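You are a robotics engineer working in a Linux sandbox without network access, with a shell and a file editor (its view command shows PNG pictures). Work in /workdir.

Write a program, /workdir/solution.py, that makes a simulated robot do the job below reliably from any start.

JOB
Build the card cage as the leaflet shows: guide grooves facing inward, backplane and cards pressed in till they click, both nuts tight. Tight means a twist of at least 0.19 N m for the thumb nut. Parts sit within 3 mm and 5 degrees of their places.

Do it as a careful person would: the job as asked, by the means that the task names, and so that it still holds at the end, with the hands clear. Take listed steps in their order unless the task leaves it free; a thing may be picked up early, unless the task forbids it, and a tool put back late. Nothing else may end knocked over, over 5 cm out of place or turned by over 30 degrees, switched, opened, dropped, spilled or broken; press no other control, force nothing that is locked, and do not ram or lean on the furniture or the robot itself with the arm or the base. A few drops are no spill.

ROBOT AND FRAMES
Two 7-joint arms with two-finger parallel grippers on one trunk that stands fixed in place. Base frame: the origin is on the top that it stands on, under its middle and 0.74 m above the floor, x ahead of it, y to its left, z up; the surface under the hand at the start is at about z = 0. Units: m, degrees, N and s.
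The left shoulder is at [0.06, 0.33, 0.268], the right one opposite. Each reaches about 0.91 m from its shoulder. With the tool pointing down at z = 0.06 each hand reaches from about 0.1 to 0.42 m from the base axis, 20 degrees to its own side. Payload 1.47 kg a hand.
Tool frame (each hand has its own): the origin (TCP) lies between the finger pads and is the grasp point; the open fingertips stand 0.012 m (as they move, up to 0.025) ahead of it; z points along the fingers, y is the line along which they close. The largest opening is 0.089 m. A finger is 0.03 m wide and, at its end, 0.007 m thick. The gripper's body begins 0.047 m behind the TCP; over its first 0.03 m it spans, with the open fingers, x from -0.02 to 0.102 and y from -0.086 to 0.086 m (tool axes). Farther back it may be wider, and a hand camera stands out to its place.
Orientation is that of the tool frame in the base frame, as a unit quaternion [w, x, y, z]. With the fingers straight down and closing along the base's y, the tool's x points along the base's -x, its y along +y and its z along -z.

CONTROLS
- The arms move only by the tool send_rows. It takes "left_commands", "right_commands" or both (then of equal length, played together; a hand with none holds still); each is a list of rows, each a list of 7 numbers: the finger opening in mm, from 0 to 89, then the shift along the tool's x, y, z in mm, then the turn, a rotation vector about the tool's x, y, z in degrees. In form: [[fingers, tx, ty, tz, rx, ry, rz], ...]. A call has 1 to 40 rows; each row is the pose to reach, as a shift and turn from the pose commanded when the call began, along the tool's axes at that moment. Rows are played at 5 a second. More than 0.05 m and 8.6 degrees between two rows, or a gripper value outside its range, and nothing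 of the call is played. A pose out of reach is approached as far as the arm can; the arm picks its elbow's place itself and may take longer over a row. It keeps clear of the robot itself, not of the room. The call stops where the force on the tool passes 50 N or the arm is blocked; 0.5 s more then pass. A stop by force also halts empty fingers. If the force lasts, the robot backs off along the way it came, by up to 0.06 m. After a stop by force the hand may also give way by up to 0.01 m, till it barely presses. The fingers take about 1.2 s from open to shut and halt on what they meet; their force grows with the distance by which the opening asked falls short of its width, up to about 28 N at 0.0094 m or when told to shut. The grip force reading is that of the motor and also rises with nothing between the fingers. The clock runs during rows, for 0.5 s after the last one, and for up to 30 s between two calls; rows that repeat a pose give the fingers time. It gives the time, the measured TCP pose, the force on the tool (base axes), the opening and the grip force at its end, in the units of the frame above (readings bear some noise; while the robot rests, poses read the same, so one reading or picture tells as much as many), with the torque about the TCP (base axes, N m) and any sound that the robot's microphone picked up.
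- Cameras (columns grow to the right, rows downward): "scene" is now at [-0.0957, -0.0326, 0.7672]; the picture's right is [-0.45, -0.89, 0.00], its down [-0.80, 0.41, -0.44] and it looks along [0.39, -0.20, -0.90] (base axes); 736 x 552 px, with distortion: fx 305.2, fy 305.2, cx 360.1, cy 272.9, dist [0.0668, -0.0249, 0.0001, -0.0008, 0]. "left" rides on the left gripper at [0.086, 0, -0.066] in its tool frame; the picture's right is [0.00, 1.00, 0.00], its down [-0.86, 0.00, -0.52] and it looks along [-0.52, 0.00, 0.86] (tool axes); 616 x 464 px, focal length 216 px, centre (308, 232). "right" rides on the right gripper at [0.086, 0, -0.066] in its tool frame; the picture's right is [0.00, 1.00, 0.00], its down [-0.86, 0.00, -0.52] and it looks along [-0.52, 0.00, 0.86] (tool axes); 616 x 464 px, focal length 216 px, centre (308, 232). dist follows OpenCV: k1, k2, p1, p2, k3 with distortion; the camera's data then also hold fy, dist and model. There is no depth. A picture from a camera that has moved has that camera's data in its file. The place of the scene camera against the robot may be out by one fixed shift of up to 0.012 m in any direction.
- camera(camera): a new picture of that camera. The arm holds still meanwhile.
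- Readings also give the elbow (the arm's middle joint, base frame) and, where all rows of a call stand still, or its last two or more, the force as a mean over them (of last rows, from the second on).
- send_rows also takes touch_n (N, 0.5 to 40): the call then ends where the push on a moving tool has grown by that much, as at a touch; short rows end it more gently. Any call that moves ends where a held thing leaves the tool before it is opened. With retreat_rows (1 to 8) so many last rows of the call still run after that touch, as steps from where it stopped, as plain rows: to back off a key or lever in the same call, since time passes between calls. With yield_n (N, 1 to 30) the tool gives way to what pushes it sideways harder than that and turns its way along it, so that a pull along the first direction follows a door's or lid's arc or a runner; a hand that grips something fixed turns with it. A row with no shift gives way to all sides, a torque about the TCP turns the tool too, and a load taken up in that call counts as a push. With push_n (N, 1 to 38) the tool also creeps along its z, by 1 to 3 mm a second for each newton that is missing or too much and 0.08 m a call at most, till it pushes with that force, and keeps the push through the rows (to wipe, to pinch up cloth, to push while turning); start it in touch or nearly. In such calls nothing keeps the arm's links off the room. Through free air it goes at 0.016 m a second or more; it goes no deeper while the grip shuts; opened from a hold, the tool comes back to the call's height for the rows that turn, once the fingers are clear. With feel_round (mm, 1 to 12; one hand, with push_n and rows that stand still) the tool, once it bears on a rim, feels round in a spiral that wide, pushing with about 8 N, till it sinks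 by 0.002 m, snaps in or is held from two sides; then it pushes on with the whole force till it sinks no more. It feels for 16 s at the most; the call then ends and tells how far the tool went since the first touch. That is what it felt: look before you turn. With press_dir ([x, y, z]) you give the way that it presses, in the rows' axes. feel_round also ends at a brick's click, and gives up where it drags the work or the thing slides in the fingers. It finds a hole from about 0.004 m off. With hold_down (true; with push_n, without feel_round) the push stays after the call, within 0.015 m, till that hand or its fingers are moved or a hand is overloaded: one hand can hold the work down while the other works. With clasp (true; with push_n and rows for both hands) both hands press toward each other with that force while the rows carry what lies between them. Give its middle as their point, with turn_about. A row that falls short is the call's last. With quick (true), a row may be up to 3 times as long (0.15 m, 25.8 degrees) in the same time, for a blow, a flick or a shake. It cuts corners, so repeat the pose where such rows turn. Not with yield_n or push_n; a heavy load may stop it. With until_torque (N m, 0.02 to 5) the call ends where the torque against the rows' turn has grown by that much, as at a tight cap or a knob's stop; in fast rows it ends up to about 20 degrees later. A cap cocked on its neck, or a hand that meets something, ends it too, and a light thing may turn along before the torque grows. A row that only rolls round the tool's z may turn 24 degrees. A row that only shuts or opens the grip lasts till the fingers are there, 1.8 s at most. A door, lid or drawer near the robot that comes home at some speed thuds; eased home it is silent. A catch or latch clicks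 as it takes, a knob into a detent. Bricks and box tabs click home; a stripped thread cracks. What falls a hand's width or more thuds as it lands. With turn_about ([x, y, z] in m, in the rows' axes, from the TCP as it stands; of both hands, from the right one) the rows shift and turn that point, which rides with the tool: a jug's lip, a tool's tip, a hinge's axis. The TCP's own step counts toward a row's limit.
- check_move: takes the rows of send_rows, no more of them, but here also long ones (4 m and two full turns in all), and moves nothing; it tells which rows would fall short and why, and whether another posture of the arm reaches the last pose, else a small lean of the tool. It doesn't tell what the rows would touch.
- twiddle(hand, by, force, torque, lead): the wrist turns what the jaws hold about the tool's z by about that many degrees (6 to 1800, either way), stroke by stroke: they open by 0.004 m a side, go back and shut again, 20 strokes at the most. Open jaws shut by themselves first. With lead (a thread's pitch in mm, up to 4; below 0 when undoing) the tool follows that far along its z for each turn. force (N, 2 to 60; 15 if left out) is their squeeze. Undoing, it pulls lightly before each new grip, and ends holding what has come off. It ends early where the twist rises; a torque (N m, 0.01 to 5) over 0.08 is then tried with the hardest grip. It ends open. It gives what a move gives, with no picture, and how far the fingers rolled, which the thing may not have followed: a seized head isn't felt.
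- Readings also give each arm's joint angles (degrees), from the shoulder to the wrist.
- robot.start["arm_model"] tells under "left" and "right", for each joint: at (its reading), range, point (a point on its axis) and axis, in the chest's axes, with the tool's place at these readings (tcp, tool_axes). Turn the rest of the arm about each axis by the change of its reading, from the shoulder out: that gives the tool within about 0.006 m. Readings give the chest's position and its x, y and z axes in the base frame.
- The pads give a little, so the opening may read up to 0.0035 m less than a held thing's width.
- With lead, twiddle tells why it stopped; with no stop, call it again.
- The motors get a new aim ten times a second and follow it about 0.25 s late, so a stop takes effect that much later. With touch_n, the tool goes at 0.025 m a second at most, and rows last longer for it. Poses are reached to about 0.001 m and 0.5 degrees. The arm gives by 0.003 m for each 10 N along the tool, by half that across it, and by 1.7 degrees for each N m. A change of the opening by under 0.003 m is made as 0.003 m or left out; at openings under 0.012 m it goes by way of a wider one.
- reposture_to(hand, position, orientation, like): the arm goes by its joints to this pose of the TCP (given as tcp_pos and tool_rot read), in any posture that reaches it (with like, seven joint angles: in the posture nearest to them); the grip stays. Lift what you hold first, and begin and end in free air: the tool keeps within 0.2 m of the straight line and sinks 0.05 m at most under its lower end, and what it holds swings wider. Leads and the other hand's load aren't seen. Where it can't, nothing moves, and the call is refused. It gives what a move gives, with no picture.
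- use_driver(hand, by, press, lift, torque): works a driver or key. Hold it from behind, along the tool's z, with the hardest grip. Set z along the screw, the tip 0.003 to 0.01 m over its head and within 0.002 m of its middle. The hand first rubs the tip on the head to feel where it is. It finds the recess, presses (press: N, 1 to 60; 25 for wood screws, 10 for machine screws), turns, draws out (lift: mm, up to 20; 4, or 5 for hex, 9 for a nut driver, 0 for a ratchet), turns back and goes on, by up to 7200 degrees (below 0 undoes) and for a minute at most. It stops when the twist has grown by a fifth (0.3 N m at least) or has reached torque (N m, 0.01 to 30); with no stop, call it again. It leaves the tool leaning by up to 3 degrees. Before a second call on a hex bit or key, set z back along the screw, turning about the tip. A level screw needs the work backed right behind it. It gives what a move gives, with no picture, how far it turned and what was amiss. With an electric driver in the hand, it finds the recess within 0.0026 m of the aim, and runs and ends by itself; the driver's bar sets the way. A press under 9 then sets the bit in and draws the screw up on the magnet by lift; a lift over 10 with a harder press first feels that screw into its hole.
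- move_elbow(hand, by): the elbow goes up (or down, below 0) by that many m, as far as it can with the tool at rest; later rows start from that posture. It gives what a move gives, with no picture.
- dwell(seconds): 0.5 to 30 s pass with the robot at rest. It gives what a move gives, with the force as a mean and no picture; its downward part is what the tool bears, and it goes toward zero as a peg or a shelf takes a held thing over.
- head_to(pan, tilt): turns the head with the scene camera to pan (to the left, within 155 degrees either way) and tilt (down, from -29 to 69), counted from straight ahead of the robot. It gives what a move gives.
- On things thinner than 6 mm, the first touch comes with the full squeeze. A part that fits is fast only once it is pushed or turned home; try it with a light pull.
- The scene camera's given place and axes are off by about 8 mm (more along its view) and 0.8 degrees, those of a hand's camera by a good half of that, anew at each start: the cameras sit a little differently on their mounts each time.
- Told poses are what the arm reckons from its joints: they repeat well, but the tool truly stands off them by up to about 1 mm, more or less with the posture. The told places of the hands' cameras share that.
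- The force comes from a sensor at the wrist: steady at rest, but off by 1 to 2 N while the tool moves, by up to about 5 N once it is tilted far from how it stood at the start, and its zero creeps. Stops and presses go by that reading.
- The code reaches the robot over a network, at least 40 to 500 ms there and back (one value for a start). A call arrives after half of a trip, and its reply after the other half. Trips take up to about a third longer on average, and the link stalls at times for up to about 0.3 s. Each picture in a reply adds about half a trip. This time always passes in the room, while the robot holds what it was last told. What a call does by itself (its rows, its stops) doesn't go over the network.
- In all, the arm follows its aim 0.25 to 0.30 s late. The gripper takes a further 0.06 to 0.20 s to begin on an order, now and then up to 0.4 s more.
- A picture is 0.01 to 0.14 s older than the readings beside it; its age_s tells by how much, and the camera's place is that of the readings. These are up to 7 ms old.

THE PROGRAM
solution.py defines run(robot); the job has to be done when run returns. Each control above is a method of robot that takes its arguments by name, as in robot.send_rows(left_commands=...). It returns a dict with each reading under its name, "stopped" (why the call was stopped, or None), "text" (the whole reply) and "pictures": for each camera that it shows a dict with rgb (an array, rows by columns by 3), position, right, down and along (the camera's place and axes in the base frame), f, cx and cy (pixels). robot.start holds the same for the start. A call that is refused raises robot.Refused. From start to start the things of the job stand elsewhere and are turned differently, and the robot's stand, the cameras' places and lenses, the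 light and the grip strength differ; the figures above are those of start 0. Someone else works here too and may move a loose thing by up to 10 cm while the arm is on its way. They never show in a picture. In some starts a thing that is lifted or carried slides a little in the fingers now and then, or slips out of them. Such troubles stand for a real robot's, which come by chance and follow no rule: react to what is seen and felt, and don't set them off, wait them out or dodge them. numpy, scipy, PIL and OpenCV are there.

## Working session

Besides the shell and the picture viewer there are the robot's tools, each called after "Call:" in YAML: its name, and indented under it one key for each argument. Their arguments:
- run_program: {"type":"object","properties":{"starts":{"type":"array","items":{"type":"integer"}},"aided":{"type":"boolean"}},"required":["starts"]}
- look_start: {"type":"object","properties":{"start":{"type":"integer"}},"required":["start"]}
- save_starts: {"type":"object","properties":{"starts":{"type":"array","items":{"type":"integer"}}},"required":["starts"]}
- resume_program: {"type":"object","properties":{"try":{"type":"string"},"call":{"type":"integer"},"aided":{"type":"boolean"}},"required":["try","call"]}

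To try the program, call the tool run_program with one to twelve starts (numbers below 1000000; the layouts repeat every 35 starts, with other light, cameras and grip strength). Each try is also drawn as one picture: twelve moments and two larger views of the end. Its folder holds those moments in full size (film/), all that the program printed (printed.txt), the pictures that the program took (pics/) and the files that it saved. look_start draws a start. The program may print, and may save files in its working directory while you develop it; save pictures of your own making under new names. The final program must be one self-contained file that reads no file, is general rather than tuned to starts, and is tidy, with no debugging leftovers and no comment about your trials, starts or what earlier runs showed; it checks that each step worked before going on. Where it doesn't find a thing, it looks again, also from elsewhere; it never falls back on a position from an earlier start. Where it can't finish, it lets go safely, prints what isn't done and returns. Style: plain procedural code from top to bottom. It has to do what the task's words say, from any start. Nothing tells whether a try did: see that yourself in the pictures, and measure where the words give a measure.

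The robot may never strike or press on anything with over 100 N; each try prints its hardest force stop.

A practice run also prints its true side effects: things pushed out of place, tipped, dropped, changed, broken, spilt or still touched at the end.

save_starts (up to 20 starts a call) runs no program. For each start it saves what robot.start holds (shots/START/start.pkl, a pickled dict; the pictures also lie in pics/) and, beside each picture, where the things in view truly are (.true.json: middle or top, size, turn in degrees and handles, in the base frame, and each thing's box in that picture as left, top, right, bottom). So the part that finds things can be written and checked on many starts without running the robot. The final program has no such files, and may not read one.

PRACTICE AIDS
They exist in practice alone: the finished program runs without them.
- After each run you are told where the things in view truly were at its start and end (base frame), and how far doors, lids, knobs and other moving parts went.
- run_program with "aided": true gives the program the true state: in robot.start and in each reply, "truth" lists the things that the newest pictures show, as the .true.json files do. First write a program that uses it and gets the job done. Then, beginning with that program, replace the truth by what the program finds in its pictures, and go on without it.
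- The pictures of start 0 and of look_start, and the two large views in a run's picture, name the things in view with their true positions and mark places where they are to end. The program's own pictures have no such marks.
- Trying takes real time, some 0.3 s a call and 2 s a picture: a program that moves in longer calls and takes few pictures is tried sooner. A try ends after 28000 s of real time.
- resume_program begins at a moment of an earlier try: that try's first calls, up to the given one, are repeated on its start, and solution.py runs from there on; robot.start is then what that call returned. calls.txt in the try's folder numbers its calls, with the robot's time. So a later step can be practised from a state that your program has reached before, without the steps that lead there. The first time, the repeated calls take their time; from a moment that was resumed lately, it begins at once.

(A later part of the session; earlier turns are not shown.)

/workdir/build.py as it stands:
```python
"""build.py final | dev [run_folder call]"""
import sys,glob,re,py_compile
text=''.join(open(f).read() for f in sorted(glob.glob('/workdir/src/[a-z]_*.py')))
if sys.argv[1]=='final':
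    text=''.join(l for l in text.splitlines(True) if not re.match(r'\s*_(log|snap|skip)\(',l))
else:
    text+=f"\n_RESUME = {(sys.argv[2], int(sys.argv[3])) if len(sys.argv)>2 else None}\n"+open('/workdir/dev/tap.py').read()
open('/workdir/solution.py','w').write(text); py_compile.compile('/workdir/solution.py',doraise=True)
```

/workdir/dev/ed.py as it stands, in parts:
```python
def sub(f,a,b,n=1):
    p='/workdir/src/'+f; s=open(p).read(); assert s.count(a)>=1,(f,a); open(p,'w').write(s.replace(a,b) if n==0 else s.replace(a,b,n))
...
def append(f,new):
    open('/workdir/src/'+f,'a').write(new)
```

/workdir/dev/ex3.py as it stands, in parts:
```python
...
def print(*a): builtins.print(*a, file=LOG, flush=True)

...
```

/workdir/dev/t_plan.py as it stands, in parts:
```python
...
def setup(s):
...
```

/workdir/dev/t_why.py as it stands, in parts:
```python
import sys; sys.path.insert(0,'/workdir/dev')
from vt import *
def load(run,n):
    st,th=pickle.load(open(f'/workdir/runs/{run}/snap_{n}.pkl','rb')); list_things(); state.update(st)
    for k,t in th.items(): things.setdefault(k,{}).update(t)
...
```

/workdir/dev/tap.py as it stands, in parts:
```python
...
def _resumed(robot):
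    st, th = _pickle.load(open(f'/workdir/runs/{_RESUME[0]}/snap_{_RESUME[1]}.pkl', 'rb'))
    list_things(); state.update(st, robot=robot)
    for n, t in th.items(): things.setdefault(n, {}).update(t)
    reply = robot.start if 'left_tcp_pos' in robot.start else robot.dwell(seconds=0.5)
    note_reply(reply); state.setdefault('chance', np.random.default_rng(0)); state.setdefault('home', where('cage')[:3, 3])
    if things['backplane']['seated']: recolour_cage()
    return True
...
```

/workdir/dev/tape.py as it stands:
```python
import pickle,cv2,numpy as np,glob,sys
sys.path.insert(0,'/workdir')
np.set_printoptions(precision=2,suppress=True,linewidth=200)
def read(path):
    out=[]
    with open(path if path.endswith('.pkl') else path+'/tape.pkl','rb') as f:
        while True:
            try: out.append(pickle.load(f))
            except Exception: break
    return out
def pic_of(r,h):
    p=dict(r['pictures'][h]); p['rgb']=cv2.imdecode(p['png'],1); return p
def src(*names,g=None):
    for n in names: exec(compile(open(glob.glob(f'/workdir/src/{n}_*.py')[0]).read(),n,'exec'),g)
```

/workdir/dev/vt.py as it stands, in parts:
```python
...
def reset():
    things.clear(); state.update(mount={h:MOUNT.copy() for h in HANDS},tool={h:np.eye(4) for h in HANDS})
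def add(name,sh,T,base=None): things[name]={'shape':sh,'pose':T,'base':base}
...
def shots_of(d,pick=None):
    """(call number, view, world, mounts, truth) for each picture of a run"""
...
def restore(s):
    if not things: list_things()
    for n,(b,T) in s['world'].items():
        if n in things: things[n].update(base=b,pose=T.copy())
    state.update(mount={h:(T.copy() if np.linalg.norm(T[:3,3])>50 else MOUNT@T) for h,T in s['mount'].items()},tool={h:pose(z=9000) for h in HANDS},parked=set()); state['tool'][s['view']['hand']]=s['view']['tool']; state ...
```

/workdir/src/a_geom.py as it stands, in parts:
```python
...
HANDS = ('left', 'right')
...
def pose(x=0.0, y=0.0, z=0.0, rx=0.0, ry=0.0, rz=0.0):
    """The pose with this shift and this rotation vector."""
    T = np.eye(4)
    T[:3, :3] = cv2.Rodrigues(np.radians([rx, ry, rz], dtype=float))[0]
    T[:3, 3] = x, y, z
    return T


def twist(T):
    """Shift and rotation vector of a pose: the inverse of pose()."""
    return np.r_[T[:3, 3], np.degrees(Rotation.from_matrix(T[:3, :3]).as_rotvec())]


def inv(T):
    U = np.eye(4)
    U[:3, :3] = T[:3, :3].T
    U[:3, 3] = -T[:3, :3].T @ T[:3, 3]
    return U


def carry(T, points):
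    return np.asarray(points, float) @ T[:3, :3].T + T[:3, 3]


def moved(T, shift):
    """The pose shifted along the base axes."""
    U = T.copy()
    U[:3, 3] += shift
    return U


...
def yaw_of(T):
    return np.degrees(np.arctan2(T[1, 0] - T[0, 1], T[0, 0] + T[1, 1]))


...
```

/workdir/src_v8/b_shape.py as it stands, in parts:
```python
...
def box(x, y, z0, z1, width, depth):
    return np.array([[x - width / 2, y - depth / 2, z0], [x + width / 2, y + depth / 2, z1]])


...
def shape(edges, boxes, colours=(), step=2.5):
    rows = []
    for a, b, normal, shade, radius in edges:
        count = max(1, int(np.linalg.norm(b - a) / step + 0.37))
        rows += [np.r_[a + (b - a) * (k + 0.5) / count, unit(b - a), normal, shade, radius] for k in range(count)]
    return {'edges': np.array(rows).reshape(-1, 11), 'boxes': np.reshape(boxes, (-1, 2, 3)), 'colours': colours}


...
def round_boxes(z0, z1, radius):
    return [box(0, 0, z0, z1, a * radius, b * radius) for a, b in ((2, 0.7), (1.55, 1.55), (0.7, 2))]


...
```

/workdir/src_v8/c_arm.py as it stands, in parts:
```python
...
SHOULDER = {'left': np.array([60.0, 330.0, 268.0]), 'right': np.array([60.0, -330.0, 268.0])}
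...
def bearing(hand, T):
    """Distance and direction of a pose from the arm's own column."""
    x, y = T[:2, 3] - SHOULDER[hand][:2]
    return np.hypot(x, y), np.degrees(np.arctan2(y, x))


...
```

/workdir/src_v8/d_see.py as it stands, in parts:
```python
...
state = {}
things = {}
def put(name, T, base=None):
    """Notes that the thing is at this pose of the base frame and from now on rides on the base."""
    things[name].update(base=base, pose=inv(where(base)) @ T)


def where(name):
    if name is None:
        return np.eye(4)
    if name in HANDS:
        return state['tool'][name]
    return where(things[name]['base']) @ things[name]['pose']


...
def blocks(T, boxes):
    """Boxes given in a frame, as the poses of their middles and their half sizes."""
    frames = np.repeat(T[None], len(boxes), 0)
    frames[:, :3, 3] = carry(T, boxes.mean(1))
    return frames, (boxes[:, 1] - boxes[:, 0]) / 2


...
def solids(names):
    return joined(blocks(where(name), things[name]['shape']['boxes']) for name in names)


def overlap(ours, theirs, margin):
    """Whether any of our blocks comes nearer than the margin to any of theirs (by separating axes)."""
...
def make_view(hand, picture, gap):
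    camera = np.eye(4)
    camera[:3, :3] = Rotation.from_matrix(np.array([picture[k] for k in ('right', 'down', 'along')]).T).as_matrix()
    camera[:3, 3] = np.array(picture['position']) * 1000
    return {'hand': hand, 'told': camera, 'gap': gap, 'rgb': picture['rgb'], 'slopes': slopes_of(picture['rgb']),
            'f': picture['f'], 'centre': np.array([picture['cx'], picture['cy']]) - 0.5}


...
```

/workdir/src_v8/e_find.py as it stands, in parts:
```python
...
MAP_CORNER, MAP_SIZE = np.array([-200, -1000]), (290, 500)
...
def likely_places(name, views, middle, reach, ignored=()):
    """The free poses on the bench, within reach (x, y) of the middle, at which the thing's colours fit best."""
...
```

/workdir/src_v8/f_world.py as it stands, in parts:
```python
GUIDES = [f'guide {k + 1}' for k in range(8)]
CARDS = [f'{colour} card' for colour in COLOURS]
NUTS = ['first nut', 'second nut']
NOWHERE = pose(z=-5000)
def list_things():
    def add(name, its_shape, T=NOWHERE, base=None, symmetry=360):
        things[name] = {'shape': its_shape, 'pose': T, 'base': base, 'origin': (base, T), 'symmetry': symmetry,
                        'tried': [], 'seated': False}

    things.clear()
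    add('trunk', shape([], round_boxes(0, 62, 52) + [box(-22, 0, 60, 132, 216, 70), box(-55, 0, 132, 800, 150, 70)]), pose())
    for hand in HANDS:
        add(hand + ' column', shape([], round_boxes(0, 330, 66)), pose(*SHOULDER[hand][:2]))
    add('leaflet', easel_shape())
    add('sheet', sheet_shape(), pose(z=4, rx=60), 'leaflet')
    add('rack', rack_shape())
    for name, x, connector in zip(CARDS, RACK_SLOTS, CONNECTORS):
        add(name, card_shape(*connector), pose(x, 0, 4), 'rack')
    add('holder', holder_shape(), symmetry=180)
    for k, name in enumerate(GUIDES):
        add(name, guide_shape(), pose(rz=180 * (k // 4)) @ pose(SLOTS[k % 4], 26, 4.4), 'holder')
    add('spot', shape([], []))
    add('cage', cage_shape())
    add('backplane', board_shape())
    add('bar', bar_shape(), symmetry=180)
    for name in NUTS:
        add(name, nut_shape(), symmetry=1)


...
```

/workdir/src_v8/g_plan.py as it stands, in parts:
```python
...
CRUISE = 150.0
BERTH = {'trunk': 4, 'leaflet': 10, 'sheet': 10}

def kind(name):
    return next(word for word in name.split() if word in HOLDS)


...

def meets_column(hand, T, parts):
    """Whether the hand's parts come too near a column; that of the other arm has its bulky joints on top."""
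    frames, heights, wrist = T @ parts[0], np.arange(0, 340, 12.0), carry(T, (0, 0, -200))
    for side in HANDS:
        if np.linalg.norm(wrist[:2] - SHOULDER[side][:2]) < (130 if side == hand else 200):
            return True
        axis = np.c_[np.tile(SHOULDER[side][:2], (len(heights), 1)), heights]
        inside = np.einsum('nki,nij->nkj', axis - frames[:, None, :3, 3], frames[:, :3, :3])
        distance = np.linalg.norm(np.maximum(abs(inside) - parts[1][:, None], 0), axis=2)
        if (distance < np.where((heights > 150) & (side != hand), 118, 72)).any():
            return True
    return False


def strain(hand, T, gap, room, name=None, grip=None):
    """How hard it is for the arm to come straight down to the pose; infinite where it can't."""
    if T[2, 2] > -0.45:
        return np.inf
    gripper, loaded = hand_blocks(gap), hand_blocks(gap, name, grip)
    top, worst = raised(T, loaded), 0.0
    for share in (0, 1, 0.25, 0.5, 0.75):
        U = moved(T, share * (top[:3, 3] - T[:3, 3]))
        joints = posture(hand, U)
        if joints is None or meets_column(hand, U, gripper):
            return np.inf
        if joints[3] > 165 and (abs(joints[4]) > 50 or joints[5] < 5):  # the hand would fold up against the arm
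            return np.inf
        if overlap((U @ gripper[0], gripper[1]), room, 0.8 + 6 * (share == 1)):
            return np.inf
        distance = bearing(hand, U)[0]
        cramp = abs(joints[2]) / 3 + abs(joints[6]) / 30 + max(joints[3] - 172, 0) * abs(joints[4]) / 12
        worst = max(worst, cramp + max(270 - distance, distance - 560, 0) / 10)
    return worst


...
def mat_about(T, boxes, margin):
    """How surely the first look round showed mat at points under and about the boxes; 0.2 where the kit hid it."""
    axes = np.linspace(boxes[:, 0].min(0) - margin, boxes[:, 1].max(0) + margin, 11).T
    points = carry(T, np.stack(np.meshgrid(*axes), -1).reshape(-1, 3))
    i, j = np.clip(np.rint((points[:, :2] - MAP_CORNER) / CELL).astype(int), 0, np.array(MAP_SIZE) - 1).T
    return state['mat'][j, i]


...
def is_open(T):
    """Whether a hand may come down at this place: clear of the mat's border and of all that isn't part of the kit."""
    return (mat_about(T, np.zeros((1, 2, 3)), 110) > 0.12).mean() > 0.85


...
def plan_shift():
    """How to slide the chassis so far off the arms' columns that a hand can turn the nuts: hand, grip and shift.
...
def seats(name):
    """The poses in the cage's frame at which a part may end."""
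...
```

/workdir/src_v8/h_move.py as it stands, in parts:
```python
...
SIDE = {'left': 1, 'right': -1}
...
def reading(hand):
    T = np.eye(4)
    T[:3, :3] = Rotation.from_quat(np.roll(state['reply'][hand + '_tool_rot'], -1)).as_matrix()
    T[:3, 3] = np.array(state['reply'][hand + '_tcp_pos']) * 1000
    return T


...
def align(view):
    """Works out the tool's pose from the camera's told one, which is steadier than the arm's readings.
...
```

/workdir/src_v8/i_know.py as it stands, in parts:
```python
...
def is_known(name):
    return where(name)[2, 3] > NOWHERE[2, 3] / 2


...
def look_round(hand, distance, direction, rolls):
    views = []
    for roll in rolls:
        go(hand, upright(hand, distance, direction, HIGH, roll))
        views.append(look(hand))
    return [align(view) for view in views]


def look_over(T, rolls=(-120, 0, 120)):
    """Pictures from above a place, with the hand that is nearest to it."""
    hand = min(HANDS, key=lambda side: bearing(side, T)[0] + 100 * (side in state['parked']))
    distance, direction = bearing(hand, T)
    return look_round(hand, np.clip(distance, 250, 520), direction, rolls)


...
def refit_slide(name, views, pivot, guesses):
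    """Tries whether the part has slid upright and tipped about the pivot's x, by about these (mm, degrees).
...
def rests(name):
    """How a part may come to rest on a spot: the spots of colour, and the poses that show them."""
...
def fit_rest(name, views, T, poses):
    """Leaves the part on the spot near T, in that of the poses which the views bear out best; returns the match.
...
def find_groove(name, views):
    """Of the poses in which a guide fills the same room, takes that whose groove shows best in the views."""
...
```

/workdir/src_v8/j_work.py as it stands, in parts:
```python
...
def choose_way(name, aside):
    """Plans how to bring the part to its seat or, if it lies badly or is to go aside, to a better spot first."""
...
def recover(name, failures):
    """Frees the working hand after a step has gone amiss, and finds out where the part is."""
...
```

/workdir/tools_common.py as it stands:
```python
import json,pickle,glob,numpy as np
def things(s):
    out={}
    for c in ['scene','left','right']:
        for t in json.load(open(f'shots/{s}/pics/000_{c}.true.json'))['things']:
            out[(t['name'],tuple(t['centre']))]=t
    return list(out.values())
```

View /tmp/m.png

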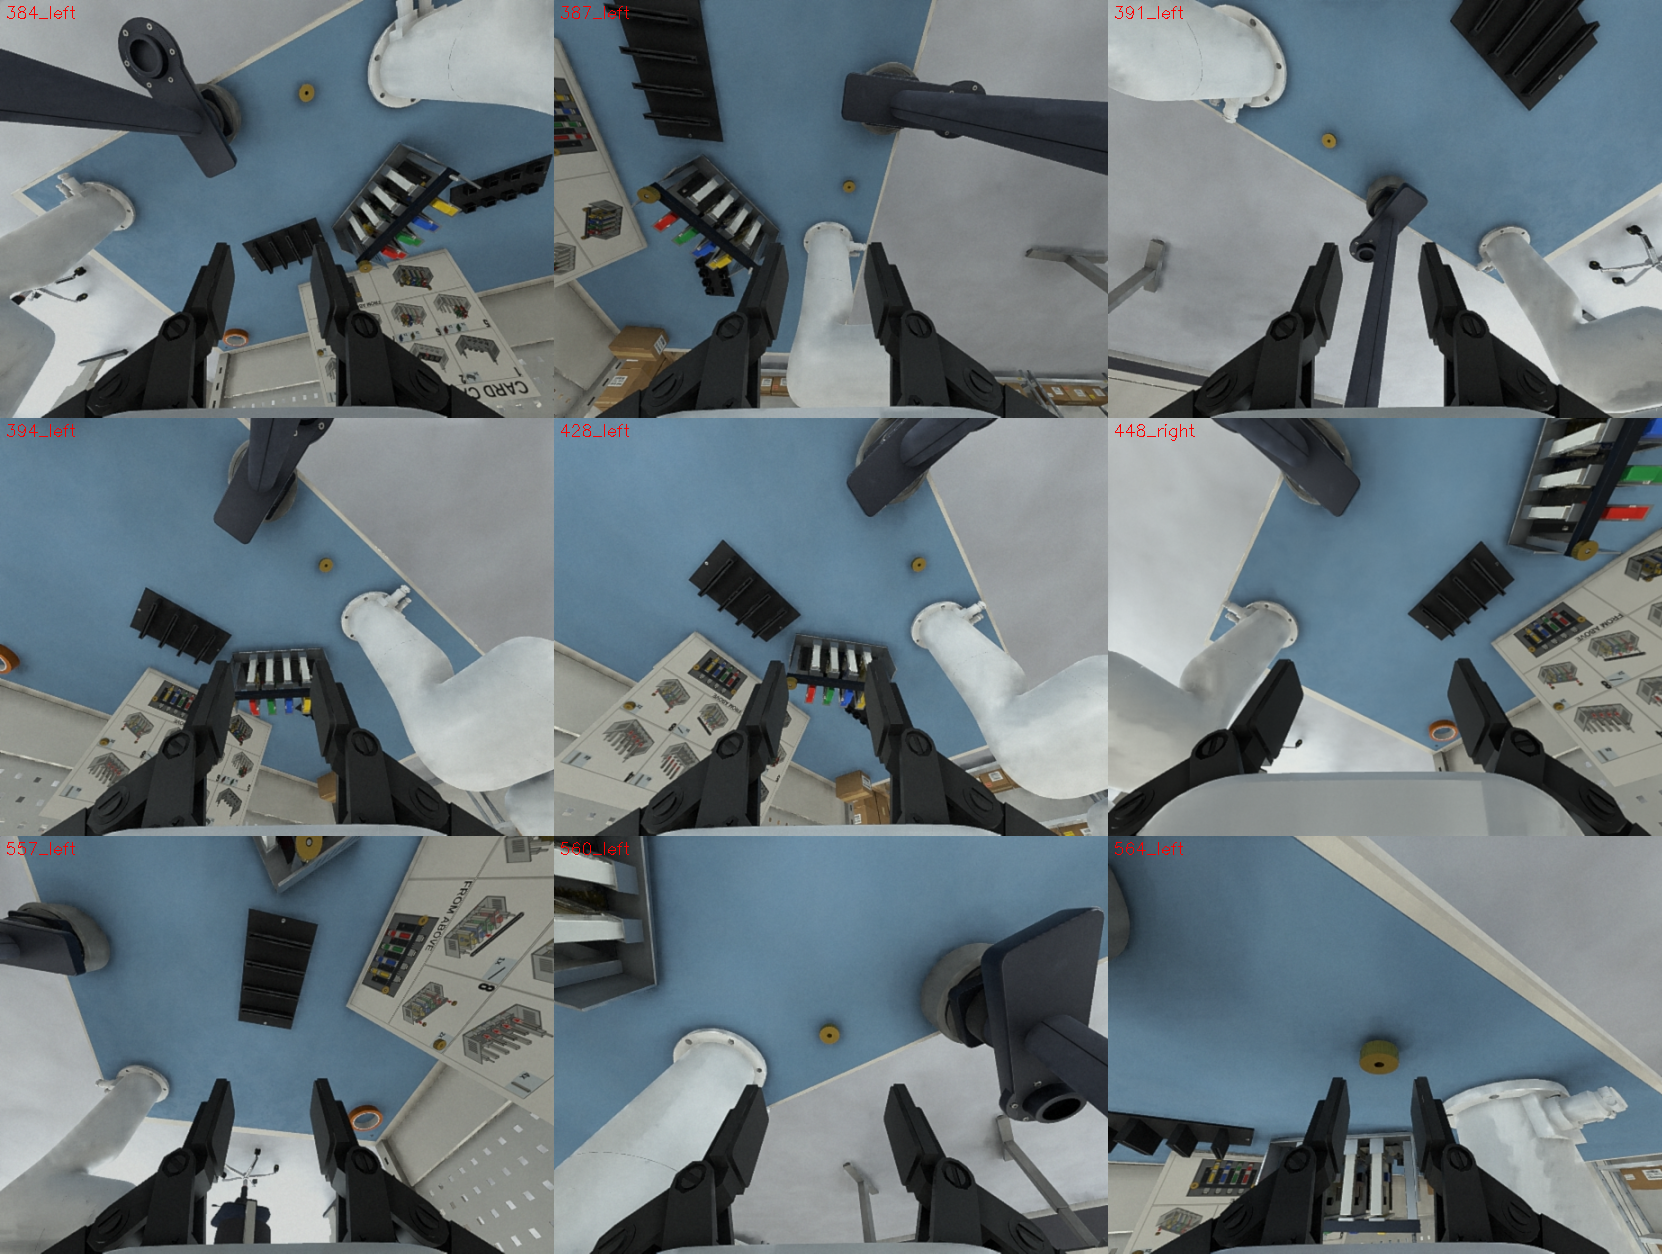

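```bash
cd /workdir && ls runs/036_start83 | grep snap | tr '\n' ' '; cat > dev/t_pics.py <<'E'
import sys; sys.path.insert(0,'/workdir/dev')
from t_why import *
import json
def pic_view(run,n,gap=89):
    f=glob.glob(f'/workdir/runs/{run}/pics/{n:03d}_*.json')[0]; d=json.load(open(f)); h='left' if 'left' in f else 'right'
    d['rgb']=cv2.imread(f[:-4]+'png')[:,:,::-1].copy(); d.setdefault('cx',308); d.setdefault('cy',232)
    return align(make_view(h,d,gap))
E
cat > /tmp/q.py <<'E'
import sys; sys.path.insert(0,'/workdir/dev')
from t_pics import *
n=max(int(f.split('_')[-1][:-4]) for f in glob.glob('runs/036_start83/snap_*'))
load('036_start83',n); name='second nut'; print(where(name)[:3,3]); put(name,NOWHERE)
V=[pic_view('035_start83',k) for k in (384,387,391)]
o=is_open
def is_open(T):
    print('   open?',T[:2,3],(mat_about(T, np.zeros((1, 2, 3)), 110) > 0.12).mean()); return True
import vt; vt.is_open=is_open
for things['spot']['shape']['colours'],poses in rests(name):
    for m,T in likely_places('spot',V,(100,150),(160,160)): print(m,T[:2,3],fit_rest(name,V,T,poses[:3]))
E
python3 /tmp/q.py
```

```text
snap_115.pkl snap_132.pkl snap_150.pkl snap_168.pkl snap_187.pkl snap_204.pkl snap_221.pkl snap_242.pkl snap_263.pkl snap_284.pkl snap_305.pkl snap_322.pkl snap_34.pkl snap_352.pkl snap_81.pkl snap_98.pkl [ 81.65 120.78  -0.1 ]
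   open? [ 32. 166.] 0.8181818181818182
   open? [ 32. 166.] 0.8181818181818182
   open? [ 32. 166.] 0.8181818181818182
   open? [ 32. 166.] 0.8181818181818182
   open? [ 32. 166.] 0.8181818181818182
   open? [ 32. 166.] 0.8181818181818182
   open? [ 32. 166.] 0.8181818181818182
   open? [ 32. 166.] 0.8181818181818182
0.9915683 [ 32. 166.] 0.9953703703703703
0.99156827 [ 32. 166.] 0.9953703703703703
0.9915682 [ 32. 166.] 0.9953703703703703
0.9915682 [ 32. 166.] 0.9953703703703703
0.99156624 [ 32. 166.] 1.0
   open? [ 32. 162.] 0.8099173553719008
   open? [ 32. 162.] 0.8099173553719008
   open? [ 36. 166.] 0.8264462809917356
   open? [ 36. 166.] 0.8264462809917356
   open? [ 32. 166.] 0.8181818181818182
   open? [ 32. 166.] 0.8181818181818182
   open? [ 32. 166.] 0.8181818181818182
   open? [ 32. 166.] 0.8181818181818182
0.9915869 [ 32. 162.] 0.4097222222222222
0.9915869 [ 32. 162.] 0.3008849557522124
0.99157476 [ 36. 166.] 0.35046728971962615
0.9915745 [ 36. 166.] 0.27717391304347827
0.9915556 [ 32. 166.] 0.4236111111111111
```

```bash
cd /workdir && for d in runs/01[5-9]_* runs/02[0-3]_* runs/030_* runs/03[4-6]_*; do if grep -q "left the tool\|proper hold" $d/printed.txt; then echo "$(basename $d): $(grep -v '^$' $d/printed.txt | sed -e 's/: the held thing left the tool.*/ LEFT/' -e 's/stopped//' | cut -c1-60 | uniq -c | sed 's/^ *//' | tr '\n' '|' | cut -c1-260)"; fi; done; ls -d runs/01[5-9]_* runs/02[0-3]_* runs/030_* runs/03[4-6]_* | wc -l;  grep -h "^MOVED\|moved" runs/0*/log.txt | grep -v "nothing moved" | cut -c1-120 | head -40
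```

```text
015_start0: 1 backplane:  in row 6 (left hand) LEFT|1  ~~~~^^^^^^^^^^^^^|1   File "solution.py", line 1330, in run|1     if not install(name):|1            ~~~~~~~^^^^^^|1   File "solution.py", line 1296, in install|1     recover(name, failures)|1     ~~~~~~~^^^^^^^^^^^^^
015_start15: 2 backplane: the left arm does not reach|2 guide 1: the guide 1 does not go in|2 guide 3: the guide 3 does not go in|4 guide 4: the guide 4 does not go in|1 bar:  (left hand) LEFT|1  ~~~~^^^^^^^^^^^^^|1   File "solution.py", line 1330, in run|1     if not inst
015_start29: 2 guide 7: the guide 7 does not go in|2 guide 7: the guide 7 is not where it was|2 guide 7: the left hand has no proper hold|1 not done from guide 7|
015_start6: 1 yellow card:  in row 6 (right hand) LEFT|1  ~~~~^^^^^^^^^^^^^|1   File "solution.py", line 1330, in run|1     if not install(name):|1            ~~~~~~~^^^^^^|1   File "solution.py", line 1296, in install|1     recover(name, failures)|1     ~~~~~~~^^^^^^^^^^
017_start0: 1 green card:  in row 6 (right hand) LEFT|1 done|
017_start3: 1 backplane:  in row 6 (left hand) LEFT|1 red card:  in row 5 (right hand) LEFT|1 done|
022_start40: 1 backplane:  in row 6 (left hand) LEFT|1 first nut: the first nut is not where it was|1 the cage is built|
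022_start47: 1 backplane:  in row 6 (left hand) LEFT|1 guide 5: the guide 5 is not seen in its seat|1 guide 6: the guide 6 is not seen in its seat|1 the cage is built|
022_start52: 1 guide 3:  in row 6 (left hand) LEFT|1 the cage is built|
023_start60: 1 first nut:  (right hand) LEFT|6 first nut: not found: first nut|1 not done: first nut, second nut|
023_start66: 1 guide 7:  (right hand) LEFT|6 guide 7: the guide 7 is lost|1 not done: guide 7, guide 8, red card, green card, blue card,|
030_start58: 1 bar:  in row 5 (left hand) LEFT|1 bar: the left hand has no proper hold|1 bar:  in row 1 (left hand) LEFT|1 the cage is built|
030_start60: 1 backplane:  in row 6 (left hand) LEFT|1 the cage is built|
030_start67: 1 bar:  in row 6 (left hand) LEFT|1 the cage is built|
030_start68: 1 guide 3:  (left hand) LEFT|2 guide 3: no hand can get at the guide 3|1 guide 3:  (right hand): the force on the tool passed its lim|3 guide 3: no hand can get at the guide 3|1 not done: guide 3, guide 4, guide 5, guide 6, guide 7, guide|
030_start70: 1 bar:  (right hand) LEFT|1 the cage is built|
034_start58: 1 bar:  in row 6 (left hand) LEFT|1 the cage is built|
034_start70: 1 guide 1:  (left hand) LEFT|1 red card:  in row 5 (right hand) LEFT|1 the cage is built|
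034_start75: 1 first nut:  in row 6 (left hand) LEFT|1 first nut: reposture_to was refused: it found no way there; |1 the cage is built|
034_start82: 1 green card:  in row 6 (right hand) LEFT|1 the cage is built|
035_start91: 1 blue card:  (left hand) LEFT|6 blue card: the blue card is not found|1 not done: blue card, yellow card, bar, first nut, second nut|
035_start92: 1 red card:  in row 6 (left hand) LEFT|1 second nut: the second nut is not where it was|1 the cage is built|
035_start94: 1 red card:  in row 5 (left hand) LEFT|1 the cage is built|
036_start87: 1 blue card:  in row 6 (right hand) LEFT|1 blue card:  in row 6 (left hand) LEFT|1 bar: the left arm does not reach|1 bar: reposture_to was refused: it found no way there; nothin|2 bar: the bar does not go in|2 bar: the left arm does not reach|1 bar: reposture
036_start91: 1 red card:  in row 6 (right hand) LEFT|1 yellow card:  in row 6 (left hand) LEFT|1 the cage is built|
98
    if not move(hand, moved(T, (0, 0, 20)), T, touch=5):
    if not move(hand, moved(T, (0, 0, 20)), T, touch=5):
    if not move(hand, moved(T, (0, 0, 20)), T, touch=5):
    if not move(hand, moved(T, (0, 0, 20)), T, touch=5):
```

```bash
cd /workdir && python3 - <<'E'
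import sys; sys.path.insert(0,'dev')
from ed import *
sub('f_world.py',"""    add('trunk', shape([], round_boxes(0, 62, 52) + [box(-22, 0, 60, 132, 216, 70), box(-55, 0, 132, 800, 150, 70)]), pose())
""","""    add('trunk', shape([], round_boxes(0, 62, 52) + [box(-22, 0, 60, 132, 216, 70)]), pose())
    add('mast', shape([], [box(0, 0, 0, 700, 60, 54)]), pose(z=100, ry=-14))
""")
sub('g_plan.py',"BERTH = {'trunk': 4,","BERTH = {'trunk': 4, 'mast': 4,")
sub('g_plan.py','''    """Whether the hand's parts come too near a column; that of the other arm has its bulky joints on top."""
    frames, heights, wrist = T @ parts[0], np.arange(0, 340, 12.0), carry(T, (0, 0, -200))
''','''    """Whether the hand comes too near a column, the other arm's being bulkier on top, or the forearm near the mast."""
    frames, heights, wrist = T @ parts[0], np.arange(0, 340, 12.0), carry(T, (0, 0, -200))
    if any(x < 30 and abs(y) < 45 for x, y, _ in np.linspace(SHOULDER[hand], wrist, 12)):
        return True
''')
sub('g_plan.py','meets_column','meets_robot',0)
sub('h_move.py','meets_column','meets_robot',0)
sub('g_plan.py','''abs(joints[4]) / 12
        worst = max(worst, cramp + max(270 - distance, distance - 560, 0) / 10)
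    return worst
''','''abs(joints[4]) / 6
        worst = max(worst, cramp + max(270 - distance, distance - 560, 0) / 10)
    return worst + 100 * sum(side == hand and np.linalg.norm((U - T)[:2, 3]) < 25 and U[:3, 2] @ T[:3, 2] > 0.995
                             for side, U in state['unreached'])
''')
sub('g_plan.py','''    """How hard it is for the arm to come straight down to the pose; infinite where it can't."""''','''    """How hard it is for the arm to come straight down to the pose: very where it fell short, infinite where it can't."""''')
sub('g_plan.py','''    """Whether a hand may come down at this place: clear of the mat's border and of all that isn't part of the kit."""
    return (mat_about''','''    """Whether a hand may come down here: by the trunk, or clear of the mat's border and of all that isn't of the kit."""
    return np.linalg.norm(T[:2, 3]) < 260 or (mat_about''')
E
grep -n "def move" -A22 src/h_move.py; grep -n "def travel" -A18 src/h_move.py; grep -n "def attempt" -A18 src/j_work.py;  grep -n "def recover" -A12 src/j_work.py; grep -n "def search" -A36 src/i_know.py
```

```text
65:def move(hand, *way, gap=None, rests=0, turn=8.0, **forces):
66-    """Takes the tool along straight lines through these poses; tells whether a touch (touch_n) stopped it."""
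67-    state['gap'][hand] = state['gap'][hand] if gap is None else gap
68-    start = state['aim'][hand]
69-    path = [start]
70-    for T in way:
71-        corner, change = path[-1], twist(inv(path[-1]) @ T)
72-        count = int(max(np.linalg.norm(change[:3]) / 45, np.linalg.norm(change[3:]) / turn)) + 1
73-        path += [corner @ pose(*change * (k + 1) / count) for k in range(count)]
74-    rows = [[float(state['gap'][hand]), *twist(inv(start) @ T).tolist()] for T in path[len(way) > 0:] + path[-1:] * rests]
75-    stop = use('send_rows', **{hand + '_commands': rows}, **forces)
76-    short = 'out of reach' in state['reply']['text']
77-    state['aim'][hand] = reading(hand) if stop or short else path[-1]
78-    if short or (stop and not ('touch_n' in forces and 'the force on the tool' in stop)):
79-        raise RuntimeError(stop or f'the {hand} arm does not reach')
80-    return bool(stop)
81-
82-
83-def swing(hand, T):
84-    """Takes the tool to the pose by the arm's joints, with the elbow raised first if it finds no way."""
85-    joints = posture(hand, T)
86-    if joints is None:
87-        raise RuntimeError(f'the {hand} arm does not reach')
146:def travel(hand, T):
147-    """Brings the hand through free air to the pose, by another way where the arm refuses one."""
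148-    if np.linalg.norm(twist(inv(aim_of(hand)) @ T)) < 15:
149-        move(hand, T, rests=1)
150-        return
151-    for refusals in range(4):
152-        try:
153-            for U in find_way(hand, T, refusals == 0):
154-                swing(hand, U)
155-            return
156-        except RuntimeError as trouble:
157-            if refusals == 3 or 'refused' not in str(trouble):
158-                raise
159-
160-
161-def park(hand):
162-    """Draws the arm in and puts it away on its own side."""
163-    travel(hand, upright(hand, 210, bearing(hand, aim_of(hand))[1], HIGH))
164-    swing(hand, upright(hand, 210, 105 * SIDE[hand], HIGH))
332:def attempt(step, name):
333-    """Does the step, anew where it goes amiss; tells whether it got done."""
334-    _snap(name) if step is install else _log('==== aside', name)
335-    for failures in range(7):
336-        try:
337-            if failures:
338-                recover(name, failures)
339-            step(name)
340-            return True
341-        except Exception as trouble:
342-            print(f'{name}: {trouble}')
343-            _log('TROUBLE', name, trouble, '' if isinstance(trouble, RuntimeError) else _tb.format_exc())
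344-            put_off(name)
345-    return False
346-
347-
348-def begin(robot):
349-    """Raises the hands and finds the things; tells whether all are found."""
350-    state.update(robot=robot, clicks=0, parked=set(), tool={}, offsets={hand: [] for hand in HANDS},
249:def recover(name, failures):
250-    """Frees the working hand after a step has gone amiss, and finds out where the part is."""
251-    hand = max(HANDS, key=lambda side: (load_of(side) is not None, side not in state['parked']))
252-    move(hand, rests=4)
253-    if load_of(hand) and has_hold(hand):
254-        rise(hand)
255-        if failures % 2 == 0:
256-            set_down(hand, *things[name]['origin'])
257-        return
258-    near, seat = where(name if is_known(name) else 'cage'), seats(name)[0] @ pose(z=THREAD * (name in NUTS))
259-    places = [(things[name]['base'], things[name]['pose'])]
260-    if load_of(hand) or not is_known(name):
261-        _log('LOST', name, twist(where(name)))
230:def search(name, near):
231-    """Looks for a fallen part near a place and then all over the bench, and finds out how it rests."""
232-    for rider in family('spot')[1:]:
233-        put(rider, where(rider))
234-    views, ground = [], ['holder'] * (name in GUIDES + NUTS)
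235-    for place, reach in [(near, 160)] + [(T, 400) for T in [near] + lookouts()]:
236-        put(name, NOWHERE)
237-        views += look_over(place, (-120, 0, 120) if reach < 400 else (-60, 60, 150))
238-        finds = []
239-        for things['spot']['shape']['colours'], poses in rests(name):
240-            for colour_match, T in likely_places('spot', views[-6:], place[:2, 3], (reach, reach), ground):
241-                match = fit_rest(name, views[-6:], T, poses[:3])
242-                if match > 0.4 and not overlap(solids([name]), solids(set(things) - {name, *ground}), -4):
243-                    finds.append((colour_match + match, where('spot'), things[name]['pose']))
244-        if finds:
245-            _, T, rest = max(finds, key=lambda one: one[0])
246-            put('spot', T)
247-            things[name].update(base='spot', pose=rest)
248-            close = look_closely(name) or views[-3:]
249-            if fit_rest(name, close, T, [rest for _, poses in rests(name) for rest in poses]) > 0.55:
250-                if name in GUIDES:
251-                    find_groove(name, close)
252-                _log('FOUND', name, twist(where(name)), _error(name))
253-                return
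254-    put(name, NOWHERE)
255-    raise RuntimeError(f'the {name} is not found')
256-
257-
258-def locate(name, places, near):
259-    """Finds a part that has got away: at one of the places (base, pose), or else on the mat."""
260-    for base, T in places:
261-        put(name, NOWHERE)
262-        views = look_over(where(base) @ T)
263-        for view in views:
264-            refit(base, view, 3)
265-        results = []
266-        for spreads in ((1, 1, 1, 1, 1, 1), (2, 3, 4, 3, 2, 2), (3, 5, 10, 6, 3, 3)):
```

```bash
cd /workdir && python3 - <<'E'
import sys; sys.path.insert(0,'dev')
from ed import *
sub('h_move.py','''    state['aim'][hand] = reading(hand) if stop or short else path[-1]
''','''    state['aim'][hand] = reading(hand) if stop or short else path[-1]
    state['unreached'] += [(hand, path[-1])] * short
''')
sub('h_move.py','''            if refusals == 3 or 'refused' not in str(trouble):
                raise
''','''            if 'refused' not in str(trouble):
                raise
    state['unreached'].append((hand, T))
    raise RuntimeError(f'the {hand} arm finds no way to reach there')
''')
sub('j_work.py','''    for failures in range(7):
        try:
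            if failures:
                recover(name, failures)
            step(name)
            return True
        except Exception as trouble:
            print(f'{name}: {trouble}')
''','''    regrip = False
    for failures in range(7):
        try:
            if failures:
                recover(name, regrip)
            step(name)
            return True
        except Exception as trouble:
            print(f'{name}: {trouble}')
            regrip = failures % 2 == 1 or 'reach' in str(trouble)
''')
sub('j_work.py','def recover(name, failures):\n    """Frees the working hand after a step has gone amiss, and finds out where the part is."""','def recover(name, regrip):\n    """After a step has gone amiss: lifts a held part clear, and puts it back to regrip it, or finds out where it is."""')
sub('j_work.py','        if failures % 2 == 0:\n            set_down','        if regrip:\n            set_down')
sub('j_work.py',"parked=set(), tool={},","parked=set(), unreached=[], tool={},")
sub('i_know.py','''    distance, direction = bearing(hand, T)
    return look_round(hand, np.clip(distance, 250, 520), direction, rolls)''','''    distance, direction = bearing(hand, T)
    return look_round(hand, np.clip(distance, 250, 520), SIDE[hand] * max(SIDE[hand] * direction, -72), rolls)''')
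sub('i_know.py','''                    find_groove(name, close)
''','''                    find_groove(name, close)
                for view in (views[-3:] + close) * (name == 'bar'):
                    refit_slide(name, [view], where(name) @ pose(rx=90), ((3, 0), (8, 0), (16, 0)))
''')
E
sed -i "s/state.setdefault('chance'/state.setdefault('unreached', []); state.setdefault('chance'/" dev/tap.py
sed -i "s/list_things(); state.update(st)/list_things(); state.update(st); state.setdefault('unreached',[]); th.pop('trunk')/" dev/t_why.py
sed -i "s/meets_column/meets_robot/" dev/t_why.py
sed -i "s/state.update(mount={h:MOUNT.copy() for h in HANDS},/state.update(unreached=[],mount={h:MOUNT.copy() for h in HANDS},/" dev/vt.py
python3 dev/t_why.py 036_start87 347 bar left right | awk '$7!="inf"' | head; cat > /tmp/q.py <<'E'
import sys; sys.path.insert(0,'/workdir/dev')
from t_why import *
import vt
S=shots_of('runs/036_start87',lambda k,r:397<=k<=412)
print([s['n'] for s in S])
reset(); list_things(); restore(S[-1]); 
tr=pose(10,171.5,0,rz=-145)
for dy in (-18,-12,-7,-3,0,3,7,12,18):
    put('spot',tr@pose(0,dy,0)); things['bar'].update(base='spot',pose=pose()); out=[]
    for s in S:
        refit_slide('bar',[s['view']],where('bar')@pose(rx=90),((3,0),(8,0),(16,0))); out.append(round(twist(inv(tr)@where('bar'))[1],1))
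    print(dy,np.array(out),twist(inv(tr)@where('bar')))
E
python3 /tmp/q.py
```

```text
[  9.78 170.4   -0.97  -0.09   0.06  34.68]
3 left 10.0 y-1 x-0 lean-10 d168 inf F[ -66 180 -53  51 -105] [  0 178  8  64 -141] [  0 167  7  81 -139]
4 left 10.0 y-1 x-0 lean10 d168 inf F[ 50 180 53 51 10] [ 0 178  8 64 39] [ 0 167  7 81 41]
7 left 20.0 y-3 x-0 lean-20 d169 27 [  0 176  18  44 -156] [  0 171  13  66 -150] [  0 162  11  83 -148]
8 left 20.0 y-3 x-0 lean20 d169 22 [ 0 176 18 44 24] [ 0 171 13 66 30] [ 0 162 11 83 32]
8 right 20.0 y-3 x-0 lean20 d500 inf [ 0 133 46 13 109] C[ 0 135 28 22 125] C[ 0 132 19 34 134]
10 left 20.0 y-40 x-0 lean0 d194 inf FO[ 61 180 61 42  7] [ 0 179  0 55 43] [ 0 169  0 72 43]
11 left 20.0 y-40 x0 lean0 d194 inf F[ -61 180 -61  42 -101] [  0 179  0  55 -137] [  0 169  0  72 -137]
15 left 30.0 y-5 x-0 lean-30 d170 15 [  0 168  21  51 -164] [  0 165  16  71 -158] [  0 157  14  87 -154]
16 left 30.0 y-5 x-0 lean30 d170 inf O[ 0 168 21 51 16] O[ 0 165 16 71 22] [ 0 157 14 87 26]
[397, 399, 401, 403, 407, 412]
-18 [-0.5 -0.5 -0.5 -0.5 -0.5 -0.5] [-0.02 -0.52 -0.13  0.   -0.   -0.  ]
-12 [-0.5 -0.5 -0.5 -0.5 -0.5 -0.5] [-0.01 -0.46 -0.1   0.   -0.   -0.  ]
-7 [-0.8 -0.8 -0.8 -0.8 -0.8 -0.8] [-0.02 -0.83 -0.13  0.   -0.   -0.  ]
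-3 [-3.   0.2  0.2  0.2  0.2  0.2] [ 0.05  0.21  0.2   0.01  0.   -0.01]
0 [0. 0. 0. 0. 0. 0.] [ 0.  0.  0.  0.  0. -0.]
3 [ 3.   3.   3.  -0.3 -0.3 -0.3] [-0.01 -0.29 -0.05  0.   -0.   -0.  ]
7 [0.3 0.3 0.3 0.3 0.3 0.3] [-0.01  0.29 -0.11  0.   -0.   -0.  ]
12 [-0.2 -0.2 -0.2 -0.2 -0.2 -0.2] [-0.02 -0.24 -0.13  0.   -0.   -0.  ]
18 [-0.2 -0.2 -0.2 -0.2 -0.2 -0.2] [-0.01 -0.16 -0.11  0.   -0.   -0.  ]
```

```bash
cd /workdir && (python3 dev/t_plan.py $(seq 0 17) > /tmp/p1.txt 2>&1 &  python3 dev/t_plan.py $(seq 18 34) > /tmp/p2.txt 2>&1; wait); cat /tmp/p1.txt /tmp/p2.txt | cut -c1-200
```

```text
0 ba:l gu:l l l l r r l-10[27] ry+10[48] ca:r r r r ba:r nu:T12r+10[30] T3r 3s
1 ba:l gu:l l l l l l l l ca:l l l l ba:l nu:T14l-55[77] 1s
2 ba:R(l>220,0)r+10[35] gu:ry+20[58] r+20[38] r+20[38] r-55[108] r r r r ca:r r r r ba:r@-40[37] nu:T11r T14r 5s
3 ba:l gu:l l l l l l l l ca:r r r r ba:r+10 nu:T3r 1s
4 ba:r+20[32] gu:l l l l l l l l ca:l l l l ba:l@-40 nu:T3l-10 2s
5 ba:l gu:ly+20[71] l+10 l+10 l l l l l ca:l l l l ba:l nu:T11l 1s
6 ba:l-10[27] gu:r r r r r r r r ca:r r r r ba:r nu:T4r 1s
7 ba:l gu:l l l l l l l l ca:l l l l ba:r nu:T4r 1s
8 ba:l gu:l r r r r r r r ca:r r r r ba:r nu:T4r-20[46] T3r 2s
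9 ba:l gu:l l l l l l l l ca:l l l l ba:l@-41+10[33] nu:T3l 2s
10 ba:l-30[61] gu:l l l l l l l l ca:r r r r ba:r@-45+30[63] nu:T10l 2s
11 ba:l+10 gu:l l l l ly l l l ca:r r r r ba:r+30[62] nu:T3r 2s
12 ba:l gu:l l l l l l l l ca:r r r r ba:r nu:T3r+20[34] 2s
13 ba:l+30[55] gu:l l l ly+10[37] l l l l ca:l l l l ba:l nu:T3l T14l+10[35] 3s
14 SHIFT left [29. 16.  0.] ba:l+10 gu:l l l l l l l ly+10[32] ca:l l l l ba:l nu:T14l T3l 2s
15 ba:R(l>280,-240)r gu:l l l l l+10[35] l-10[28] l l ca:l l l l ba:l@-85+20[67] nu:T3l+20 T9l+10 5s
16 SHIFT left [ 6. 23.  0.] ba:l gu:l l l ly+10[27] l l l l ca:r r r r ba:r nu:T3r 2s
17 SHIFT left [17. -5.  0.] ba:l gu:l l l l l l l l ca:r r r r ba:l+20[51] nu:T14l+10[26] T10r 3s
18 ba:l+20[34] gu:l l l l l l l l ca:l l l l ba:l@-40[26] nu:T3l 1s
19 SHIFT left [28. 28.  0.] ba:r gu:l l l l r r r r ca:r r r r ba:r nu:T14r+10[32] 2s
20 ba:l gu:l l l l l l l l ca:l l r r ba:r-10 nu:T3r+10 2s
21 ba:l+10[36] gu:l l l l l l l l ca:l l l l ba:l nu:T6l+10 2s
22 ba:l-30[55] gu:l l l l l l l l ca:l l l l ba:l nu:T3l 1s
23 ba:r+20[34] gu:l l l l l l l l ca:r r r r ba:l@40[29] nu:T3r T3r+20[36] 3s
24 SHIFT left [9. 0. 0.] ba:l gu:l l l l l l l l ca:l l l l ba:l nu:T14l 2s
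25 ba:l+20[35] gu:l l l l l l l l ca:r r r r ba:r+10 nu:T4r 1s
26 SHIFT left [23.  6.  0.] ba:l gu:ly+10[33] l l l r r r r ca:r r r r ba:r nu:T14r 2s
27 ba:l gu:l l l l l l l l ca:l l l l ba:l+30[43] nu:T3l 1s
28 ba:l+10[72] gu:l l l l l+10[28] l l l ca:l l l l ba:l nu:T3l 2s
29 ba:l+20[34] gu:l l l l l l l l ca:l l l l ba:r@-82[97] nu:T3l 3s
30 ba:l+10[34] gu:r r r r r r r r ca:r r r r ba:r nu:T3r T3r 2s
31 ba:r+20[48] gu:r r r r r r r r ca:r r r r ba:r nu:T3r T3r-20[42] 2s
32 ba:l gu:l l l l l l l l ca:l l l l ba:l nu:T3l 1s
33 ba:l gu:l l l l l l l l ca:l l l l ba:l+30[32] nu:T3r+10 2s
34 ba:l gu:l-10 l l l l l l ry+10[39] ca:r r r r ba:r nu:T15r 1s
```

```bash
cd /workdir && cat > dev/t_moves.py <<'E'
import sys; sys.path.insert(0,'/workdir/dev')
from tape import *
for d in sorted(sum((glob.glob(f'runs/{r}_start*') for r in sys.argv[1:]),[])):
    if not glob.glob(d+'/tape.pkl'): continue
    seen={}; n=0; out=[]; held=set()
    for name,a,r in read(d):
        if isinstance(r,str): continue
        n+=1
        if name!='camera' or not r.get('truth'): continue
        tr=r['truth']; tr=tr['things'] if isinstance(tr,dict) else tr
        W=r['world'][0]
        for k,(b,T) in W.items():
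            if b in('left','right'): held.add(k)
        for t in tr:
            k=t['name']; c=np.array(t['centre'])*1000
            if k not in('cage chassis','backplane','hold-down bar','thumb nut') or (k!='cage chassis' and c[2]>12): continue
            L=seen.setdefault(k,[])
            if all(np.linalg.norm(c[:2]-p[0][:2])>12 for p in L):
                if len(L)>=(2 if k=='thumb nut' else 1):
                    p=min(L,key=lambda p:np.linalg.norm(c[:2]-p[0][:2])); out.append(f"{k[:8]}@{n} {p[0][:2].round()}->{c[:2].round()} d{np.linalg.norm(c[:2]-p[0][:2]):.0f} dyaw{(t['yaw']-p[1]+180)%360-180:.0f}")
                L.append((c,t['yaw']))
    if out: print(d[5:],' | '.join(out),flush=True)
E
(python3 dev/t_moves.py 017 022 023 > /tmp/a.txt & python3 dev/t_moves.py 030 034 036 > /tmp/b.txt; wait); cat /tmp/a.txt /tmp/b.txt | cut -c1-220
```

```text
017_start15 backplan@73 [116. 462.]->[177. 509.] d77 dyaw-1
022_start40 thumb nu@329 [388. -80.]->[329. -89.] d60 dyaw-9 | thumb nu@334 [329. -89.]->[289. -94.] d40 dyaw4
022_start46 backplan@40 [146. 166.]->[ 83. 189.] d67 dyaw-2
022_start47 backplan@52 [173. 103.]->[193.  94.] d22 dyaw-6
022_start49 cage cha@45 [280. 337.]->[296. 359.] d27 dyaw-1
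022_start51 cage cha@45 [ 231. -158.]->[ 234. -136.] d22 dyaw4
022_start52 cage cha@45 [271. 201.]->[284. 198.] d13 dyaw2
023_start54 cage cha@45 [ 275. -268.]->[ 297. -249.] d29 dyaw-2
023_start55 backplan@56 [385. 515.]->[350. 574.] d69 dyaw0
023_start61 cage cha@61 [ 274. -224.]->[ 292. -225.] d18 dyaw-4 | backplan@77 [ 120. -101.]->[  58. -147.] d77 dyaw-1 | backplan@88 [  58. -147.]->[  48. -154.] d12 dyaw-1
030_start69 cage cha@45 [ 225. -155.]->[ 222. -141.] d14 dyaw0
030_start70 hold-dow@331 [  90. -587.]->[ 124. -580.] d35 dyaw7
030_start72 backplan@57 [ 147. -117.]->[220.  -1.] d137 dyaw-5
034_start75 thumb nu@308 [388. -80.]->[ 348. -103.] d46 dyaw-175 | thumb nu@439 [247.  -9.]->[251.  31.] d40 dyaw-77
036_start83 backplan@40 [ 91. 501.]->[141. 515.] d52 dyaw0
036_start85 backplan@124 [116. 462.]->[ 280. -240.] d721 dyaw-166
036_start87 cage cha@45 [271. 201.]->[284. 198.] d13 dyaw2
```

```bash
cd /workdir && cat > dev/t_moved.py <<'E'
import sys; sys.path.insert(0,'/workdir/dev')
from t_plan import *
rng=np.random.default_rng(int(sys.argv[1]))
tot={}; 
for s in [int(a) for a in sys.argv[1:]]:
    nn=setup(s); state['mat']=np.ones(MAP_SIZE[::-1]); w=plan_shift()
    if w: put('cage',moved(where('cage'),w[2]))
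    for n in ['backplane']+GUIDES+CARDS+['bar']+NUTS[:nn]:
        if kind(n) in('backplane','bar','nut'):
            T0=where(n); k=0
            for _ in range(60):
                a=rng.uniform(0,2*np.pi); d=rng.uniform(40,100); T=moved(T0,(d*np.cos(a),d*np.sin(a),0))@pose(rz=rng.uniform(-10,10))
                if overlap(blocks(T,things[n]['shape']['boxes']),solids(o for o in things if o!=n),8) or (T[0,3]<10 and s not in (6,8,26,30,31,17)): continue
                put(n,T); k+=1; t=tot.setdefault(kind(n),[0,0]); t[1]+=1
                try: choose_way(n,False)
                except RuntimeError:
                    t[0]+=1
                    near=min((o for o in things if o!=n and things[o]['base'] is None and is_known(o)),key=lambda o:next((m for m in range(0,200,5) if overlap(solids([n]),solids([o]),m)),999))
                    print(s,n,T[:2,3].round(),f'yaw {yaw_of(T):.0f} col {min(bearing(h,T)[0] for h in HANDS):.0f}',near,next((m for m in range(0,200,5) if overlap(solids([n]),solids([near]),m)),999),flush=True)
                if k==6: break
            put(n,T0)
        put(n,where('cage')@seats(n)[0],'cage'); things[n]['seated']=True
print(tot)
E
(timeout 560 python3 dev/t_moved.py $(seq 0 17) > /tmp/p1.txt 2>&1 &  timeout 560 python3 dev/t_moved.py $(seq 18 34) > /tmp/p2.txt 2>&1; wait); cat /tmp/p1.txt /tmp/p2.txt | cut -c1-200
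```

```text
1 first nut [ 79. -34.] yaw 4 col 296 trunk 20
3 bar [ 163. -200.] yaw 4 col 166 cage 25
3 bar [139. -48.] yaw 7 col 293 cage 35
15 first nut [73.  9.] yaw -9 col 321 trunk 15
15 first nut [68. 80.] yaw -1 col 251 trunk 35
15 first nut [121.  84.] yaw -4 col 253 cage 10
15 first nut [75. 23.] yaw -2 col 308 trunk 15
17 first nut [-19. -70.] yaw 3 col 272 trunk 10
{'backplane': [0, 108], 'bar': [2, 108], 'nut': [6, 150]}
29 first nut [103.   3.] yaw -2 col 330 trunk 45
{'backplane': [0, 102], 'bar': [0, 102], 'nut': [1, 120]}
```

```bash
cd /workdir && python3 build.py dev
cp -r src src_v9
```

```text
(no output)
```

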